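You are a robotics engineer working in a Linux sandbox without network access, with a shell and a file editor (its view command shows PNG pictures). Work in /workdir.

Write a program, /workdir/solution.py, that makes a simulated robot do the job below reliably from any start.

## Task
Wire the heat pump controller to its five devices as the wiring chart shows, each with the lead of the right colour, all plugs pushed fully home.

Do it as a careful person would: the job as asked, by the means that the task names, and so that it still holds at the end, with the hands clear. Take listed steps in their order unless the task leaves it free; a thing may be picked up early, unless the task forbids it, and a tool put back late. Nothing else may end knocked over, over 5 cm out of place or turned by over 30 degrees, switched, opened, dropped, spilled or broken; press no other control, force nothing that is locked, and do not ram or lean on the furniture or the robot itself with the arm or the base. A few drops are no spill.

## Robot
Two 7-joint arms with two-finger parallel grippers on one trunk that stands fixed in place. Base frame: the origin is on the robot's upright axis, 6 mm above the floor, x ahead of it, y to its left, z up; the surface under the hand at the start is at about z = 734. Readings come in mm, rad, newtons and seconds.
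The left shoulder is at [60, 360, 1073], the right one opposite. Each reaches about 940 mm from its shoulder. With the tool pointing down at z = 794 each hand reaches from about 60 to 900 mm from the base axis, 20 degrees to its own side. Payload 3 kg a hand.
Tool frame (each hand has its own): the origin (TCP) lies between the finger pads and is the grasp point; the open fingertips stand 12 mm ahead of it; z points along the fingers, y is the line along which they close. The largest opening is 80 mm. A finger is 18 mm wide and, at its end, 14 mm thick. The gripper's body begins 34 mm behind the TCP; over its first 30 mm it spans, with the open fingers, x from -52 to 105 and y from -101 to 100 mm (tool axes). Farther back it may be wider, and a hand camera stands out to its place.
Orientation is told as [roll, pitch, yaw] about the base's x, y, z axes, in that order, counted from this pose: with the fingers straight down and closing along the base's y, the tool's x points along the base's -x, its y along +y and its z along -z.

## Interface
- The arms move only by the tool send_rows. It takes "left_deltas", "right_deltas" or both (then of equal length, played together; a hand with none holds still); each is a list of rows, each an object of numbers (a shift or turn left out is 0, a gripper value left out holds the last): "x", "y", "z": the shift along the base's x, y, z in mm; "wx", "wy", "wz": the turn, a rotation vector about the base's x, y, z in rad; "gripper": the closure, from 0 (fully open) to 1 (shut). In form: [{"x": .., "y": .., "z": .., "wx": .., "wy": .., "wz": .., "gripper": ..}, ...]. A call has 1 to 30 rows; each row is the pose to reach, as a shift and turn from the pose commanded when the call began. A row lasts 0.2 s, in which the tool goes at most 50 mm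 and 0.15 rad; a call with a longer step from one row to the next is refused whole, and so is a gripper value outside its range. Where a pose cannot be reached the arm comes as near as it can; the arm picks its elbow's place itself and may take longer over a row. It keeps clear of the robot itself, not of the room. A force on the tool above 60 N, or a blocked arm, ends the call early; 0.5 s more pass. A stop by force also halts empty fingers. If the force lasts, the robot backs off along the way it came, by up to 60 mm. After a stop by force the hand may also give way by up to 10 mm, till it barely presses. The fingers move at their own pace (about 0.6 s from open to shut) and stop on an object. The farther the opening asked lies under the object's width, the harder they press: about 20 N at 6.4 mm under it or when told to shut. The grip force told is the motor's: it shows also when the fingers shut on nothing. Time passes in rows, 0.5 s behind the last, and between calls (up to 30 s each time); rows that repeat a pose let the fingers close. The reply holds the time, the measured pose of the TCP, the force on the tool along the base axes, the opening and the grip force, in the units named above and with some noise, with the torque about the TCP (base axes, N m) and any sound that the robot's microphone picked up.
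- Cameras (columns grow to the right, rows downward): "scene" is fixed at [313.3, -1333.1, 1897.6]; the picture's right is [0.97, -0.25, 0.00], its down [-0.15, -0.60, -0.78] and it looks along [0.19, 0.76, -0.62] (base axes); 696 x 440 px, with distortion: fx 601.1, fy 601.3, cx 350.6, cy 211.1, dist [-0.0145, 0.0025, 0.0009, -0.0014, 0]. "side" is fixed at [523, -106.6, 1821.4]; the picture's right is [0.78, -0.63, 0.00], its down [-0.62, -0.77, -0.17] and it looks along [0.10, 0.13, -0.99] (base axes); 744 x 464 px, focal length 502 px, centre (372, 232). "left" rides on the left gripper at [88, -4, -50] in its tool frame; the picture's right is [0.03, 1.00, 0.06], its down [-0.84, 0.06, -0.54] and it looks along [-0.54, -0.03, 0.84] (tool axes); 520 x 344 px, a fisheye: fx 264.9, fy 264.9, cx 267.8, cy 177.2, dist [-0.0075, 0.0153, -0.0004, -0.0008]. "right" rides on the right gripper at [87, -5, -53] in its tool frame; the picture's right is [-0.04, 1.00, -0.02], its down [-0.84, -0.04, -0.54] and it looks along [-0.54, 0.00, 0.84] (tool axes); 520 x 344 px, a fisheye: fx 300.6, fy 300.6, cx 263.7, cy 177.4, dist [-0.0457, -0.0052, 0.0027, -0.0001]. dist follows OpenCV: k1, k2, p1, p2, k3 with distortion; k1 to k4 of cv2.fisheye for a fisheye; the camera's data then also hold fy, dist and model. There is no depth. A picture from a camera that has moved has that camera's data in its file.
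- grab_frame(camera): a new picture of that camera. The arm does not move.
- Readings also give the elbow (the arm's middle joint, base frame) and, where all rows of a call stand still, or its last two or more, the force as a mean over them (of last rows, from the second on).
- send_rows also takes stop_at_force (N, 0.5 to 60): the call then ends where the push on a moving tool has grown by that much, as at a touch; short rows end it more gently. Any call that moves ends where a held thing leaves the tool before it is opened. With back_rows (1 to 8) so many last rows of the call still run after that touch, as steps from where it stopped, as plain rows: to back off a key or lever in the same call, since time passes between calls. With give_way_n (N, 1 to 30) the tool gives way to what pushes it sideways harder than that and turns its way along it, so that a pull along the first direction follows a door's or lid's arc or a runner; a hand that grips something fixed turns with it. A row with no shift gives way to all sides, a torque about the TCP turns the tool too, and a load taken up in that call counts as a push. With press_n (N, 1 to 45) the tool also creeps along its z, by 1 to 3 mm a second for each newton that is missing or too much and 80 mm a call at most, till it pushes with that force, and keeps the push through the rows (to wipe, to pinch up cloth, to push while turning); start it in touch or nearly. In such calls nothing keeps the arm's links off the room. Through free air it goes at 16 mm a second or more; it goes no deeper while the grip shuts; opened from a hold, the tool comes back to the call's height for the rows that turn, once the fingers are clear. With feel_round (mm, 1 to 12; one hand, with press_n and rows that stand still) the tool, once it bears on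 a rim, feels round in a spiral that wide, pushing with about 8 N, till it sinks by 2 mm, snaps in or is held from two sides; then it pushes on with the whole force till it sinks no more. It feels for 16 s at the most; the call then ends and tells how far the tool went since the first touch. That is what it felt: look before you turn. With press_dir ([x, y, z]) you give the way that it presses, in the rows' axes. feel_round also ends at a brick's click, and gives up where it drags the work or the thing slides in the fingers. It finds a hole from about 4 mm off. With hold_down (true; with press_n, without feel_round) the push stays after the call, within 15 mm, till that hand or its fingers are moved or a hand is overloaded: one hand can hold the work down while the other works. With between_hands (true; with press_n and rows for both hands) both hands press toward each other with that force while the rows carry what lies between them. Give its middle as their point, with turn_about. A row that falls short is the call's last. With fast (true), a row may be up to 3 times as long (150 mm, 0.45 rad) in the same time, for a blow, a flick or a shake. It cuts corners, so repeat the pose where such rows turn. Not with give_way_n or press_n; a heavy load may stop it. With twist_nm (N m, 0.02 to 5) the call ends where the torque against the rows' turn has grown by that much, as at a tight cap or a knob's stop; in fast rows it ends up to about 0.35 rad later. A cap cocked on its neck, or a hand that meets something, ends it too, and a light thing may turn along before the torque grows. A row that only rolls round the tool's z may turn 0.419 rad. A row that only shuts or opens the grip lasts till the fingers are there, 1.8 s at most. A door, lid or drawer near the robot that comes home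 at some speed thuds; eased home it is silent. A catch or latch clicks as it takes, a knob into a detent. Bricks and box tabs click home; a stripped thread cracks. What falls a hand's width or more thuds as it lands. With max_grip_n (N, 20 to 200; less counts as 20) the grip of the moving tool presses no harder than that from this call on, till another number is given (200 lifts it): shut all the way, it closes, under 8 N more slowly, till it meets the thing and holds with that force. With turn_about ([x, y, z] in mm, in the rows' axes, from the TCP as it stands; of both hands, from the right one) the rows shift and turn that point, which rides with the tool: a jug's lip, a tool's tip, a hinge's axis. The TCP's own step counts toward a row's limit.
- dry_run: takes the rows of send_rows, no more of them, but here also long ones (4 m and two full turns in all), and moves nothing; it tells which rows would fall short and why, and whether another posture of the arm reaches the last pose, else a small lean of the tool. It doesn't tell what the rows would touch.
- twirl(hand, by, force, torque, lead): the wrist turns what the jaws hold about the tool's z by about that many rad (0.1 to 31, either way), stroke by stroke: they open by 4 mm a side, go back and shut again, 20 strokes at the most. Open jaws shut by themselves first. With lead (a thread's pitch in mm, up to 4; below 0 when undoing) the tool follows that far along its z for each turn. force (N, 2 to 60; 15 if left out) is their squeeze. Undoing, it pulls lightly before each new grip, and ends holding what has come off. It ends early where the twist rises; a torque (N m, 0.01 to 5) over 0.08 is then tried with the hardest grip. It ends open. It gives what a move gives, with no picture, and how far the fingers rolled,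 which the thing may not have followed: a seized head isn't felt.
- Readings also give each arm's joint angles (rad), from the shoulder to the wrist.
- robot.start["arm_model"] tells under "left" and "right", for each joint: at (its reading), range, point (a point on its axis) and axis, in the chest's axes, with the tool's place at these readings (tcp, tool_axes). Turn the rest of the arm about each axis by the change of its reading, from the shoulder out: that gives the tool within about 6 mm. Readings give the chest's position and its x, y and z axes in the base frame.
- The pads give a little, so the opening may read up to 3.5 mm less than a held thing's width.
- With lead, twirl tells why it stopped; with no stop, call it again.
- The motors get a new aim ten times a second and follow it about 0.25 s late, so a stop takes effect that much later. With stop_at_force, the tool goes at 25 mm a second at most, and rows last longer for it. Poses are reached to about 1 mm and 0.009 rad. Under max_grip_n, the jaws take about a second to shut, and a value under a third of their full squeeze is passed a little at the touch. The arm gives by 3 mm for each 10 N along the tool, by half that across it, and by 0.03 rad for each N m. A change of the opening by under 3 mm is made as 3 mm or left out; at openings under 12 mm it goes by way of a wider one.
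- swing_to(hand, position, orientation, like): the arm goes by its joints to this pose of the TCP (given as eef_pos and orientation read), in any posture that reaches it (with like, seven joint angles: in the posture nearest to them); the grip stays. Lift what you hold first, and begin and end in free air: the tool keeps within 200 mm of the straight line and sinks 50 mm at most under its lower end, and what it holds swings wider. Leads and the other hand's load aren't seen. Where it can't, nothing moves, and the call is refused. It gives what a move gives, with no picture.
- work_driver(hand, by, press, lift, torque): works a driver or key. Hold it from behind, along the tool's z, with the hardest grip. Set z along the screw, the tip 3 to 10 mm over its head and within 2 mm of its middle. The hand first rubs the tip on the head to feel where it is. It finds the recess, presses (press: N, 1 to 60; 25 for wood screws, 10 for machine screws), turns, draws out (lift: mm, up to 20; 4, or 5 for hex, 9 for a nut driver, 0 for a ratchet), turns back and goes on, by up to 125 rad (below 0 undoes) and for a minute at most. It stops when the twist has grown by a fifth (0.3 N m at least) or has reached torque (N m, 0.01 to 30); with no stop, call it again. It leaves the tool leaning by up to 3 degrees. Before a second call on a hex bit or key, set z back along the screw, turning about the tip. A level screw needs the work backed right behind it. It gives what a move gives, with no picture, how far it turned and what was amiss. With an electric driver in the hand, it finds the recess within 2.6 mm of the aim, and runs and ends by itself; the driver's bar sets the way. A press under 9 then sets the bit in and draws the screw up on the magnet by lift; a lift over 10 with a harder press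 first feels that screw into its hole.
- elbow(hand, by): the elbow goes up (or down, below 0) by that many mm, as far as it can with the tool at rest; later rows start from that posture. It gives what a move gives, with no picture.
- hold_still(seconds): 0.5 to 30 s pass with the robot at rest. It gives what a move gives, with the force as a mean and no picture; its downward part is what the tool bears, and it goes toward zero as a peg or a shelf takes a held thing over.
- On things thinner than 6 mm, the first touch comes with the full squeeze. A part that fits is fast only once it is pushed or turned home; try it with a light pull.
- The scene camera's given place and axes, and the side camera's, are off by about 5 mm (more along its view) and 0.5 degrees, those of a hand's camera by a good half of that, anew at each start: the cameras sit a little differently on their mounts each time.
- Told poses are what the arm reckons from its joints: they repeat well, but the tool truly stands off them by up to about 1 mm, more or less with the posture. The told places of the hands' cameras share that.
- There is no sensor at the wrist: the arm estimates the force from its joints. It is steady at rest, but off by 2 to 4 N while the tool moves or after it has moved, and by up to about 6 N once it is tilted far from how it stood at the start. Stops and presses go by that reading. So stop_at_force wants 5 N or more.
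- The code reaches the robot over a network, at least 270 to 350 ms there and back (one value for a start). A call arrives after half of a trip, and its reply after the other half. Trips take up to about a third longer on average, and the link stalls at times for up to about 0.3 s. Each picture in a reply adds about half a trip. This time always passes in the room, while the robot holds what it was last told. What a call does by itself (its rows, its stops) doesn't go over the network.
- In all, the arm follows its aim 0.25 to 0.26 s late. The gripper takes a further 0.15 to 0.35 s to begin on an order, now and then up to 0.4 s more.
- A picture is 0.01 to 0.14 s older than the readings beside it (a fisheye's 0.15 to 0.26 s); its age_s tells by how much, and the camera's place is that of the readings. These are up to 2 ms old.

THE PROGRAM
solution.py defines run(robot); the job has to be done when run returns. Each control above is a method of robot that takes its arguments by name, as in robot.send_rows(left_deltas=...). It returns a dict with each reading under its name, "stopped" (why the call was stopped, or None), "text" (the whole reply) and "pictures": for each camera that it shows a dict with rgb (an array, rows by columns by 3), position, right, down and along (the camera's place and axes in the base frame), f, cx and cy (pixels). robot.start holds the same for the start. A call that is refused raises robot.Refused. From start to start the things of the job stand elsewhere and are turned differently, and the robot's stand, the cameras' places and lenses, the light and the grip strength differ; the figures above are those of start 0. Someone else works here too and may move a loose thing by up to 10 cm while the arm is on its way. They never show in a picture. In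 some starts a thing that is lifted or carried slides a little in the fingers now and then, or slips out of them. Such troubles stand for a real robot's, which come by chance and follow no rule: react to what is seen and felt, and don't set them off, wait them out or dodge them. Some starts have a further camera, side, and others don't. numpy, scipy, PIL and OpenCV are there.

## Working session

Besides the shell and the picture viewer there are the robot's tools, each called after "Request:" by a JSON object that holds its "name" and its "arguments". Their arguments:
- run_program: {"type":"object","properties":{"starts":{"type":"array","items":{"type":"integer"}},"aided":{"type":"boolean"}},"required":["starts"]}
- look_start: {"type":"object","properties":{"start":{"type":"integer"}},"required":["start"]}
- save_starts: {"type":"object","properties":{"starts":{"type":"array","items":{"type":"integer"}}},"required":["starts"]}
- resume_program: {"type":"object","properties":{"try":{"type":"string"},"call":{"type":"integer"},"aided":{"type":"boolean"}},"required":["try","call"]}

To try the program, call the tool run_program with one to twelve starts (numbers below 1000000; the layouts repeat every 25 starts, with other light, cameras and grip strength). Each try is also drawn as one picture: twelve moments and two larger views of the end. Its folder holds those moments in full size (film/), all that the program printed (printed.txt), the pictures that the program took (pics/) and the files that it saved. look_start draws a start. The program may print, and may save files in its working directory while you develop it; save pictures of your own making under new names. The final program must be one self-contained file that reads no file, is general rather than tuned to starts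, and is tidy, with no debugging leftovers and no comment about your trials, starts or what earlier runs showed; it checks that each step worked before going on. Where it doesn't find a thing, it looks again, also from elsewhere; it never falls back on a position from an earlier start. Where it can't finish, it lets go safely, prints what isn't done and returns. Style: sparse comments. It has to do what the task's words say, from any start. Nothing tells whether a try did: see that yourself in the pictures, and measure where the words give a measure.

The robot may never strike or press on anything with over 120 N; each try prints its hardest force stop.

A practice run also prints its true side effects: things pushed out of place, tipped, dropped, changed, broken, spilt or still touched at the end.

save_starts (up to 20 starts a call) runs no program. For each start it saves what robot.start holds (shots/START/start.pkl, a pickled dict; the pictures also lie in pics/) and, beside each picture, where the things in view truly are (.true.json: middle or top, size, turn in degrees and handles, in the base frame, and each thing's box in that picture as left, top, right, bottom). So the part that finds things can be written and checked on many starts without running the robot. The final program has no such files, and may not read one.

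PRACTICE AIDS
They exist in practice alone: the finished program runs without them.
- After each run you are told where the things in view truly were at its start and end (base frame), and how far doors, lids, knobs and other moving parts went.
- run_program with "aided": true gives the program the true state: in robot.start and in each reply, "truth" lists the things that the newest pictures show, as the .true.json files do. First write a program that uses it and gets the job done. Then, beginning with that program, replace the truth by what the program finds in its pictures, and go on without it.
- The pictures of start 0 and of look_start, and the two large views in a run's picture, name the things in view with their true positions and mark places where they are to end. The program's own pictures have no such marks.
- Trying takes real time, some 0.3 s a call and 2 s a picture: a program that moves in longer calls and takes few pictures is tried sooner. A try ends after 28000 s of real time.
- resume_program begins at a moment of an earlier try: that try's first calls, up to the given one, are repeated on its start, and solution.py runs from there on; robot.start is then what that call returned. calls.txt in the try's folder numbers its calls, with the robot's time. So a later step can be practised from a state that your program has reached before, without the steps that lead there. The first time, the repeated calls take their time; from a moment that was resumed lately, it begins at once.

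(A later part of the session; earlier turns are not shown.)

Request:
{"name": "run_program", "arguments": {"starts": [184,185,186,187,188,189,190,191,192,193,194,195]}}

```text
start 184: the program ran to its end; ended at 1066 s after 433 calls; force stops 0; side effects: none; picture: runs/037_start184/film.png
truly, at the start (base frame, mm): green lead middle [656.0, 371.0, 746.0]; green plug middle [618.0, 290.0, 751.0], turned -172.0 degrees; green plug middle [596.0, 225.0, 751.0], turned 148.0 degrees; red lead middle [711.0, 263.0, 746.0]; red plug middle [631.0, 153.0, 751.0], turned 134.0 degrees; red plug middle [710.0, 129.0, 751.0], turned -160.0 degrees; yellow lead middle [570.0, 64.0, 746.0]; yellow plug middle [596.0, -78.0, 751.0], turned -160.0 degrees; yellow plug middle [622.0, -49.0, 751.0], turned -169.0 degrees; blue lead middle [711.0, -217.0, 746.0]; blue plug middle [679.0, -80.0, 751.0], turned -8.0 degrees; blue plug middle [723.0, -97.0, 751.0], turned 40.0 degrees; white lead middle [607.0, -311.0, 746.0]; white plug middle [584.0, -179.0, 751.0], turned 12.0 degrees; white plug middle [634.0, -178.0, 751.0], turned -20.0 degrees
truly, at the end (base frame, mm): green lead middle [700.0, -66.0, 785.0]; green plug middle [773.0, 101.0, 787.0], turned -86.0 degrees; green plug middle [789.0, -221.0, 787.0], turned -88.0 degrees; red lead middle [640.0, 201.0, 761.0]; red plug middle [771.0, 150.0, 787.0], turned -88.0 degrees; red plug middle [765.0, 259.0, 788.0], turned -87.0 degrees; yellow lead middle [703.0, -157.0, 773.0]; yellow plug middle [793.0, -310.0, 787.0], turned -88.0 degrees; yellow plug middle [778.0, 6.0, 787.0], turned 93.0 degrees; blue lead middle [684.0, 208.0, 771.0]; blue plug middle [760.0, 369.0, 788.0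], turned 7.0 degrees; blue plug middle [776.0, 54.0, 787.0], turned -88.0 degrees; white lead middle [655.0, -114.0, 763.0]; white plug middle [780.0, -42.0, 787.0], turned -87.0 degrees; white plug middle [785.0, -136.0, 787.0], turned -87.0 degrees; poe oil bottle middle [858.0, -510.0, 854.0], turned 117.0 degrees

start 185: the program ran to its end; ended at 1120 s after 456 calls; force stops 0; side effects: none; picture: runs/037_start185/film.png
truly, at the start (base frame, mm): green lead middle [600.0, 340.0, 736.0]; green plug middle [576.0, 212.0, 740.0], turned -167.0 degrees; green plug middle [658.0, 203.0, 740.0], turned -165.0 degrees; red lead middle [663.0, 234.0, 735.0]; red plug middle [725.0, 99.0, 740.0], turned -138.0 degrees; red plug middle [719.0, 139.0, 740.0], turned -177.0 degrees; yellow lead middle [623.0, 103.0, 735.0]; yellow plug middle [582.0, 41.0, 740.0], turned 174.0 degrees; yellow plug middle [581.0, -41.0, 740.0], turned 165.0 degrees; blue lead middle [601.0, -201.0, 736.0]; blue plug middle [636.0, -55.0, 740.0], turned -22.0 degrees; blue plug middle [682.0, -108.0, 740.0], turned -11.0 degrees; white lead middle [559.0, -279.0, 735.0]; white plug middle [578.0, -122.0, 740.0], turned -35.0 degrees; white plug middle [627.0, -193.0, 740.0], turned -5.0 degrees; poe oil bottle middle [868.0, 490.0, 842.0], turned -19.0 degrees
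truly, at the end (base frame, mm): green lead middle [681.0, -124.0, 755.0]; green plug middle [765.0, 56.0, 777.0], turned -87.0 degrees; green plug middle [769.0, -268.0, 777.0], turned -88.0 degrees; red lead middle [634.0, 159.0, 755.0]; red plug middle [765.0, 106.0, 777.0], turned -89.0 degrees; red plug middle [764.0, 212.0, 777.0], turned -90.0 degrees; yellow lead middle [688.0, -169.0, 752.0]; yellow plug middle [770.0, -357.0, 777.0], turned -93.0 degrees; yellow plug middle [766.0, -42.0, 777.0], turned -91.0 degrees; blue lead middle [722.0, 157.0, 774.0]; blue plug middle [766.0, 7.0, 777.0], turned -89.0 degrees; blue plug middle [763.0, 322.0, 777.0], turned 90.0 degrees; white lead middle [706.0, -64.0, 779.0]; white plug middle [768.0, -182.0, 776.0], turned -91.0 degrees; white plug middle [767.0, -92.0, 777.0], turned -89.0 degrees

start 186: the program ran to its end; ended at 1453 s after 589 calls; force stops 0; side effects: none; picture: runs/037_start186/film.png
truly, at the start (base frame, mm): green lead middle [715.0, 332.0, 736.0]; green plug middle [607.0, 257.0, 739.0], turned 111.0 degrees; green plug middle [618.0, 243.0, 740.0], turned 126.0 degrees; red lead middle [776.0, 208.0, 763.0]; red plug middle [663.0, 137.0, 739.0], turned 136.0 degrees; red plug middle [705.0, 117.0, 739.0], turned 130.0 degrees; yellow lead middle [544.0, 95.0, 732.0]; yellow plug middle [590.0, -42.0, 739.0], turned -153.0 degrees; yellow plug middle [631.0, 2.0, 739.0], turned -160.0 degrees; blue lead middle [789.0, -245.0, 778.0]; blue plug middle [741.0, -177.0, 739.0], turned 21.0 degrees; blue plug middle [761.0, -94.0, 739.0], turned 12.0 degrees; white lead middle [673.0, -295.0, 736.0]; white plug middle [656.0, -177.0, 740.0], turned 8.0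 degrees; white plug middle [640.0, -158.0, 739.0], turned -7.0 degrees
truly, at the end (base frame, mm): green lead middle [692.0, -94.0, 764.0]; green plug middle [773.0, 70.0, 776.0], turned -87.0 degrees; green plug middle [785.0, -253.0, 776.0], turned -89.0 degrees; red lead middle [657.0, 169.0, 749.0]; red plug middle [768.0, 226.0, 776.0], turned -87.0 degrees; red plug middle [772.0, 120.0, 776.0], turned -89.0 degrees; yellow lead middle [694.0, -166.0, 765.0]; yellow plug middle [777.0, -27.0, 776.0], turned -89.0 degrees; yellow plug middle [788.0, -343.0, 776.0], turned 21.0 degrees; blue lead middle [702.0, 140.0, 767.0]; blue plug middle [775.0, 21.0, 776.0], turned -86.0 degrees; blue plug middle [764.0, 337.0, 775.0], turned -92.0 degrees; white lead middle [672.0, -75.0, 754.0]; white plug middle [778.0, -76.0, 776.0], turned -89.0 degrees; white plug middle [782.0, -168.0, 776.0], turned -89.0 degrees

start 187: the program ran to its end; ended at 1110 s after 455 calls; force stops 0; side effects: none; picture: runs/037_start187/film.png
truly, at the start (base frame, mm): green lead middle [611.0, 460.0, 738.0]; green plug middle [571.0, 329.0, 742.0], turned -164.0 degrees; green plug middle [665.0, 325.0, 742.0], turned -175.0 degrees; red lead middle [752.0, 260.0, 738.0]; red plug middle [691.0, 135.0, 742.0], turned 164.0 degrees; red plug middle [754.0, 124.0, 742.0], turned 160.0 degrees; yellow lead middle [625.0, 166.0, 738.0]; yellow plug middle [580.0, 37.0, 742.0], turned 170.0 degrees; yellow plug middle [624.0, 30.0, 742.0], turned 170.0 degrees; blue lead middle [726.0, -96.0, 738.0]; blue plug middle [645.0, 11.0, 742.0], turned 29.0 degrees; blue plug middle [735.0, 52.0, 742.0], turned 21.0 degrees; white lead middle [527.0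, -166.0, 736.0]; white plug middle [559.0, -27.0, 743.0], turned -24.0 degrees; white plug middle [648.0, -90.0, 742.0], turned -48.0 degrees
truly, at the end (base frame, mm): green lead middle [665.0, -34.0, 767.0]; green plug middle [767.0, 106.0, 778.0], turned -93.0 degrees; green plug middle [751.0, -217.0, 779.0], turned -93.0 degrees; red lead middle [656.0, 169.0, 755.0]; red plug middle [769.0, 154.0, 779.0], turned -92.0 degrees; red plug middle [774.0, 263.0, 778.0], turned -93.0 degrees; yellow lead middle [652.0, -145.0, 758.0]; yellow plug middle [747.0, -307.0, 779.0], turned -93.0 degrees; yellow plug middle [762.0, 10.0, 779.0], turned -92.0 degrees; blue lead middle [668.0, 219.0, 756.0]; blue plug middle [779.0, 372.0, 779.0], turned -91.0 degrees; blue plug middle [764.0, 58.0, 779.0], turned -93.0 degrees; white lead middle [627.0, -81.0, 753.0]; white plug middle [760.0, -38.0, 779.0], turned -93.0 degrees; white plug middle [755.0, -132.0, 779.0], turned -92.0 degrees

start 188: the program ran to its end; ended at 1397 s after 584 calls; force stops 0; side effects: none; picture: runs/037_start188/film.png
truly, at the start (base frame, mm): green lead middle [596.0, 413.0, 739.0]; green plug middle [582.0, 268.0, 745.0], turned -163.0 degrees; green plug middle [697.0, 307.0, 745.0], turned -164.0 degrees; red lead middle [739.0, 218.0, 741.0]; red plug middle [686.0, 92.0, 745.0], turned 166.0 degrees; red plug middle [728.0, 82.0, 745.0], turned 166.0 degrees; yellow lead middle [649.0, 58.0, 741.0]; yellow plug middle [589.0, -48.0, 745.0], turned 156.0 degrees; yellow plug middle [627.0, -88.0, 745.0], turned 147.0 degrees; blue lead middle [723.0, -217.0, 741.0]; blue plug middle [696.0, -82.0, 745.0], turned 28.0 degrees; blue plug middle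 [767.0, -92.0, 745.0], turned -25.0 degrees; white lead middle [641.0, -252.0, 741.0]; white plug middle [562.0, -126.0, 745.0], turned 30.0 degrees; white plug middle [649.0, -123.0, 745.0], turned 28.0 degrees
truly, at the end (base frame, mm): green lead middle [685.0, -81.0, 772.0]; green plug middle [778.0, 75.0, 782.0], turned -93.0 degrees; green plug middle [751.0, -247.0, 783.0], turned -95.0 degrees; red lead middle [664.0, 190.0, 755.0]; red plug middle [791.0, 231.0, 783.0], turned -95.0 degrees; red plug middle [782.0, 125.0, 783.0], turned -95.0 degrees; yellow lead middle [678.0, -174.0, 763.0]; yellow plug middle [770.0, -23.0, 782.0], turned -95.0 degrees; yellow plug middle [744.0, -337.0, 783.0], turned -95.0 degrees; blue lead middle [701.0, 194.0, 773.0]; blue plug middle [774.0, 27.0, 782.0], turned -95.0 degrees; blue plug middle [799.0, 341.0, 783.0], turned -95.0 degrees; white lead middle [639.0, -98.0, 768.0]; white plug middle [758.0, -163.0, 782.0], turned -95.0 degrees; white plug middle [766.0, -72.0, 783.0], turned 85.0 degrees; spray can middle [867.0, -471.0, 838.0], turned -146.0 degrees

start 189: the program ran to its end; ended at 1563 s after 625 calls; force stops 0; side effects: none; picture: runs/037_start189/film.png
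truly, at the start (base frame, mm): green lead middle [721.0, 338.0, 736.0]; green plug middle [683.0, 205.0, 741.0], turned 179.0 degrees; green plug middle [727.0, 205.0, 741.0], turned 179.0 degrees; red lead middle [653.0, 256.0, 740.0]; red plug middle [721.0, 157.0, 742.0], turned -128.0 degrees; red plug middle [713.0, 139.0, 741.0], turned -154.0 degrees; yellow lead middle [585.0, 151.0, 736.0]; yellow plug middle [589.0, 53.0, 741.0], turned -153.0 degrees; yellow plug middle [617.0, -5.0, 741.0], turned 178.0 degrees; blue lead middle [730.0, -166.0, 737.0]; blue plug middle [730.0, -58.0, 741.0], turned 45.0 degrees; blue plug middle [695.0, -25.0, 741.0], turned 9.0 degrees; white lead middle [586.0, -301.0, 736.0]; white plug middle [570.0, -152.0, 741.0], turned -9.0 degrees; white plug middle [655.0, -191.0, 741.0], turned -20.0 degrees
truly, at the end (base frame, mm): green lead middle [694.0, -76.0, 765.0]; green plug middle [783.0, 83.0, 778.0], turned -92.0 degrees; green plug middle [764.0, -239.0, 777.0], turned -94.0 degrees; red lead middle [664.0, 197.0, 768.0]; red plug middle [792.0, 240.0, 777.0], turned -95.0 degrees; red plug middle [786.0, 131.0, 777.0], turned 87.0 degrees; yellow lead middle [705.0, -125.0, 782.0]; yellow plug middle [758.0, -328.0, 777.0], turned -97.0 degrees; yellow plug middle [777.0, -12.0, 778.0], turned -96.0 degrees; blue lead middle [718.0, 183.0, 765.0]; blue plug middle [780.0, 35.0, 777.0], turned -91.0 degrees; blue plug middle [799.0, 350.0, 777.0], turned -93.0 degrees; white lead middle [648.0, -106.0, 750.0]; white plug middle [769.0, -154.0, 777.0], turned -93.0 degrees; white plug middle [774.0, -61.0, 777.0], turned -93.0 degrees

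start 190: the program ran to its end; ended at 1376 s after 542 calls; force stops 0; side effects: none; picture: runs/037_start190/film.png
truly, at the start (base frame, mm): green lead middle [588.0, 328.0, 745.0]; green plug middle [584.0, 267.0, 746.0], turned 117.0 degrees; green plug middle [607.0, 186.0, 748.0], turned -176.0 degrees; red lead middle [661.0, 134.0, 742.0]; red plug middle [669.0, 13.0, 746.0], turned -137.0 degrees; red plug middle [728.0, 6.0, 746.0], turned -158.0 degrees; yellow lead middle [543.0, 8.0, 739.0]; yellow plug middle [567.0, -138.0, 746.0], turned -168.0 degrees; yellow plug middle [626.0, -87.0, 746.0], turned -154.0 degrees; blue lead middle [719.0, -236.0, 742.0]; blue plug middle [681.0, -88.0, 746.0], turned 2.0 degrees; blue plug middle [738.0, -125.0, 746.0], turned 26.0 degrees; white lead middle [602.0, -376.0, 742.0]; white plug middle [573.0, -238.0, 746.0], turned -18.0 degrees; white plug middle [649.0, -251.0, 746.0], turned 10.0 degrees; hard-drawn tube middle [921.0, -446.0, 799.0], turned 40.0 degrees
truly, at the end (base frame, mm): green lead middle [696.0, -129.0, 776.0]; green plug middle [780.0, 31.0, 782.0], turned -91.0 degrees; green plug middle [768.0, -290.0, 781.0], turned -92.0 degrees; red lead middle [663.0, 137.0, 755.0]; red plug middle [786.0, 189.0, 781.0], turned -91.0 degrees; red plug middle [782.0, 78.0, 781.0], turned -92.0 degrees; yellow lead middle [668.0, -214.0, 760.0]; yellow plug middle [765.0, -380.0, 781.0], turned -93.0 degrees; yellow plug middle [777.0, -63.0, 782.0], turned -92.0 degrees; blue lead middle [702.0, 144.0, 768.0]; blue plug middle [779.0, -15.0, 782.0], turned -93.0 degrees; blue plug middle [790.0, 299.0, 782.0], turned -91.0 degrees; white lead middle [653.0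, -143.0, 757.0]; white plug middle [775.0, -110.0, 782.0], turned 88.0 degrees; white plug middle [771.0, -205.0, 781.0], turned 87.0 degrees; liquid receiver middle [850.0, 507.0, 819.0], turned -132.0 degrees

start 191: the program ran to its end; ended at 1280 s after 515 calls; force stops 0; side effects: none; picture: runs/037_start191/film.png
truly, at the start (base frame, mm): green lead middle [616.0, 317.0, 751.0]; green plug middle [584.0, 218.0, 755.0], turned -130.0 degrees; green plug middle [679.0, 177.0, 755.0], turned -146.0 degrees; red lead middle [746.0, 130.0, 751.0]; red plug middle [690.0, 9.0, 755.0], turned 159.0 degrees; red plug middle [731.0, -7.0, 755.0], turned 159.0 degrees; yellow lead middle [636.0, 37.0, 752.0]; yellow plug middle [558.0, -12.0, 755.0], turned 76.0 degrees; yellow plug middle [586.0, -78.0, 755.0], turned 104.0 degrees; blue lead middle [730.0, -174.0, 752.0]; blue plug middle [706.0, -36.0, 755.0], turned 34.0 degrees; blue plug middle [689.0, -70.0, 756.0], turned 40.0 degrees; white lead middle [543.0, -424.0, 751.0]; white plug middle [557.0, -319.0, 756.0], turned -28.0 degrees; white plug middle [564.0, -282.0, 755.0], turned -34.0 degrees
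truly, at the end (base frame, mm): green lead middle [654.0, -131.0, 766.0]; green plug middle [736.0, -304.0, 791.0], turned -96.0 degrees; green plug middle [770.0, 16.0, 791.0], turned -96.0 degrees; red lead middle [661.0, 136.0, 764.0]; red plug middle [787.0, 173.0, 791.0], turned -96.0 degrees; red plug middle [775.0, 63.0, 791.0], turned -96.0 degrees; yellow lead middle [659.0, -241.0, 777.0]; yellow plug middle [726.0, -393.0, 791.0], turned -98.0 degrees; yellow plug middle [760.0, -78.0, 790.0], turned -96.0 degrees; blue lead middle [685.0, 140.0, 773.0]; blue plug middle [798.0, 282.0, 791.0], turned -96.0 degrees; blue plug middle [765.0, -31.0, 790.0], turned -97.0 degrees; white lead middle [620.0, -165.0, 776.0]; white plug middle [755.0, -124.0, 791.0], turned -95.0 degrees; white plug middle [744.0, -220.0, 791.0], turned -96.0 degrees

start 192: the program ran to its end; ended at 1011 s after 396 calls; force stops 0; side effects: none; picture: runs/037_start192/film.png
truly, at the start (base frame, mm): green lead middle [591.0, 343.0, 745.0]; green plug middle [548.0, 185.0, 749.0], turned 170.0 degrees; green plug middle [645.0, 248.0, 749.0], turned 164.0 degrees; red lead middle [583.0, 72.0, 745.0]; red plug middle [668.0, -44.0, 749.0], turned -110.0 degrees; red plug middle [675.0, -3.0, 749.0], turned -132.0 degrees; yellow lead middle [530.0, 26.0, 734.0]; yellow plug middle [574.0, -83.0, 750.0], turned -112.0 degrees; yellow plug middle [631.0, -76.0, 749.0], turned -146.0 degrees; blue lead middle [682.0, -209.0, 745.0]; blue plug middle [686.0, -86.0, 749.0], turned -27.0 degrees; blue plug middle [771.0, -92.0, 749.0], turned -41.0 degrees; white lead middle [613.0, -296.0, 746.0]; white plug middle [582.0, -191.0, 750.0], turned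 14.0 degrees; white plug middle [570.0, -155.0, 749.0], turned 0.0 degrees; spray can middle [934.0, 280.0, 842.0], turned 128.0 degrees
truly, at the end (base frame, mm): green lead middle [696.0, -113.0, 770.0]; green plug middle [770.0, 54.0, 784.0], turned -85.0 degrees; green plug middle [794.0, -267.0, 784.0], turned -86.0 degrees; red lead middle [643.0, 138.0, 762.0]; red plug middle [759.0, 212.0, 784.0], turned -86.0 degrees; red plug middle [767.0, 100.0, 783.0], turned -85.0 degrees; yellow lead middle [688.0, -202.0, 763.0]; yellow plug middle [801.0, -356.0, 784.0], turned -86.0 degrees; yellow plug middle [777.0, -38.0, 784.0], turned -86.0 degrees; blue lead middle [684.0, 159.0, 772.0]; blue plug middle [750.0, 322.0, 784.0], turned 95.0 degrees; blue plug middle [774.0, 8.0, 784.0], turned 92.0 degrees; white lead middle [664.0, -153.0, 763.0]; white plug middle [788.0, -182.0, 784.0], turned -86.0 degrees; white plug middle [781.0, -84.0, 784.0], turned -85.0 degrees; poe oil bottle middle [797.0, -570.0, 852.0], turned 167.0 degrees

start 193: the program ran to its end; ended at 1552 s after 660 calls; force stops 0; side effects: none; picture: runs/037_start193/film.png
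truly, at the start (base frame, mm): green lead middle [703.0, 394.0, 739.0]; green plug middle [589.0, 289.0, 743.0], turned 136.0 degrees; green plug middle [698.0, 273.0, 743.0], turned 133.0 degrees; red lead middle [753.0, 220.0, 739.0]; red plug middle [675.0, 113.0, 743.0], turned 148.0 degrees; red plug middle [712.0, 89.0, 743.0], turned 148.0 degrees; yellow lead middle [633.0, 146.0, 739.0]; yellow plug middle [605.0, 30.0, 743.0], turned 153.0 degrees; yellow plug middle [664.0, 6.0, 743.0], turned -176.0 degrees; blue lead middle [722.0, -194.0, 739.0]; blue plug middle [695.0, -76.0, 743.0], turned -38.0 degrees; blue plug middle [743.0, -55.0, 743.0], turned 11.0 degrees; white lead middle [643.0, -206.0, 739.0]; white plug middle [577.0, -109.0, 743.0], turned -16.0 degrees; white plug middle [669.0, -53.0, 743.0], turned -9.0 degrees; poe oil bottle middle [971.0, -345.0, 846.0], turned -75.0 degrees
truly, at the end (base frame, mm): green lead middle [690.0, -62.0, 762.0]; green plug middle [785.0, 97.0, 778.0], turned -92.0 degrees; green plug middle [767.0, -223.0, 778.0], turned 87.0 degrees; red lead middle [667.0, 218.0, 752.0]; red plug middle [788.0, 144.0, 778.0], turned -94.0 degrees; red plug middle [794.0, 255.0, 778.0], turned -92.0 degrees; yellow lead middle [670.0, -144.0, 754.0]; yellow plug middle [780.0, 5.0, 778.0], turned -94.0 degrees; yellow plug middle [762.0, -313.0, 778.0], turned 84.0 degrees; blue lead middle [704.0, 209.0, 782.0]; blue plug middle [782.0, 52.0, 778.0], turned -96.0 degrees; blue plug middle [801.0, 365.0, 778.0], turned -94.0 degrees; white lead middle [652.0, -89.0, 751.0]; white plug middle [771.0, -138.0, 778.0], turned -94.0 degrees; white plug middle [777.0, -42.0, 778.0], turned -93.0 degrees

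start 194: the program ran to its end; ended at 1119 s after 464 calls; force stops 0; side effects: none; picture: runs/037_start194/film.png
truly, at the start (base frame, mm): green lead middle [662.0, 231.0, 743.0]; green plug middle [647.0, 91.0, 747.0], turned 152.0 degrees; green plug middle [629.0, 117.0, 747.0], turned 151.0 degrees; red lead middle [724.0, 100.0, 742.0]; red plug middle [735.0, -43.0, 747.0], turned -155.0 degrees; red plug middle [779.0, -15.0, 747.0], turned -179.0 degrees; yellow lead middle [573.0, 22.0, 742.0]; yellow plug middle [599.0, -112.0, 747.0], turned -160.0 degrees; yellow plug middle [640.0, -97.0, 747.0], turned -160.0 degrees; blue lead middle [733.0, -276.0, 742.0]; blue plug middle [656.0, -161.0, 747.0], turned 37.0 degrees; blue plug middle [708.0, -147.0, 747.0], turned 41.0 degrees; white lead middle [559.0, -308.0, 742.0]; white plug middle [588.0, -169.0, 747.0], turned -26.0 degrees; white plug middle [677.0, -227.0, 747.0], turned -51.0 degrees; poe oil bottle middle [874.0, 446.0, 849.0], turned -104.0 degrees
truly, at the end (base frame, mm): green lead middle [702.0, -183.0, 772.0]; green plug middle [760.0, -340.0, 784.0], turned -93.0 degrees; green plug middle [779.0, -16.0, 784.0], turned -92.0 degrees; red lead middle [662.0, 98.0, 757.0]; red plug middle [788.0, 140.0, 784.0], turned -93.0 degrees; red plug middle [782.0, 34.0, 784.0], turned -94.0 degrees; yellow lead middle [661.0, -265.0, 759.0]; yellow plug middle [754.0, -429.0, 784.0], turned -94.0 degrees; yellow plug middle [773.0, -114.0, 784.0], turned -93.0 degrees; blue lead middle [705.0, 100.0, 771.0]; blue plug middle [776.0, -65.0, 784.0], turned -95.0 degrees; blue plug middle [794.0, 249.0, 784.0], turned -92.0 degrees; white lead middle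 [643.0, -208.0, 758.0]; white plug middle [765.0, -255.0, 784.0], turned -93.0 degrees; white plug middle [770.0, -164.0, 784.0], turned -93.0 degrees

start 195: the program ran to its end; ended at 1216 s after 499 calls; force stops 0; side effects: none; picture: runs/037_start195/film.png
truly, at the start (base frame, mm): green lead middle [577.0, 324.0, 750.0]; green plug middle [628.0, 197.0, 755.0], turned -150.0 degrees; green plug middle [666.0, 220.0, 755.0], turned -151.0 degrees; red lead middle [654.0, 270.0, 751.0]; red plug middle [704.0, 143.0, 755.0], turned -147.0 degrees; red plug middle [743.0, 165.0, 755.0], turned -147.0 degrees; yellow lead middle [577.0, -18.0, 751.0]; yellow plug middle [578.0, -150.0, 755.0], turned -168.0 degrees; yellow plug middle [637.0, -148.0, 755.0], turned -163.0 degrees; blue lead middle [742.0, -165.0, 751.0]; blue plug middle [703.0, -34.0, 755.0], turned 7.0 degrees; blue plug middle [746.0, -28.0, 755.0], turned 7.0 degrees; white lead middle [674.0, -360.0, 751.0]; white plug middle [567.0, -257.0, 755.0], turned 32.0 degrees; white plug middle [649.0, -231.0, 755.0], turned 39.0 degrees
truly, at the end (base frame, mm): green lead middle [691.0, -110.0, 776.0]; green plug middle [780.0, 54.0, 793.0], turned -89.0 degrees; green plug middle [778.0, -270.0, 793.0], turned -91.0 degrees; red lead middle [650.0, 155.0, 767.0]; red plug middle [781.0, 104.0, 792.0], turned -90.0 degrees; red plug middle [781.0, 210.0, 792.0], turned -90.0 degrees; yellow lead middle [676.0, -201.0, 769.0]; yellow plug middle [778.0, -360.0, 793.0], turned -91.0 degrees; yellow plug middle [780.0, -45.0, 793.0], turned -90.0 degrees; blue lead middle [697.0, 167.0, 784.0]; blue plug middle [780.0, 5.0, 793.0], turned -91.0 degrees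; blue plug middle [782.0, 320.0, 792.0], turned -92.0 degrees; white lead middle [655.0, -144.0, 766.0]; white plug middle [779.0, -185.0, 792.0], turned -91.0 degrees; white plug middle [779.0, -94.0, 793.0], turned -90.0 degrees
```

```bash
cd /workdir && for d in runs/037_*; do echo -n "$d thud="; grep -c thud $d/out.txt; done; cat tools/build.sh; tools/build.sh final; grep -n "note(\|pickle" solution.py; awk 'length>120' solution.py; wc solution.py; python -c "import ast;ast.parse(open('solution.py').read())"; cat tools/line.py
```

```text
runs/037_start184 thud=0
runs/037_start185 thud=0
runs/037_start186 thud=0
runs/037_start187 thud=0
runs/037_start188 thud=0
runs/037_start189 thud=0
runs/037_start190 thud=0
runs/037_start191 thud=0
runs/037_start192 thud=0
runs/037_start193 thud=0
runs/037_start194 thud=0
runs/037_start195 thud=0
#!/bin/bash
cd /workdir
if [ "$1" = final ]; then cat src/*.py | grep -v -E '^\s*note\(' > solution.py; else cat src/*.py $2 tools/debug_tail.py > solution.py; fi
python3 -m py_compile solution.py && wc -l solution.py
1715 solution.py
 1715 10979 91314 solution.py
import sys, numpy as np
for l in sys.stdin:
    if not l.strip(): continue
    s,*v=l.split(); p=np.array(v,float).reshape(-1,2); p=p[np.argsort(-p[:,1])]
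    w=np.ones(len(p))
    for _ in range(5):
        r=p[:,0]-np.polyval(np.polyfit(p[:,1],p[:,0],1,w=w),p[:,1]); w=1/np.maximum(abs(r),0.7)
    print(s,np.round(r,1),'WORST %.1f'%r.min())
```

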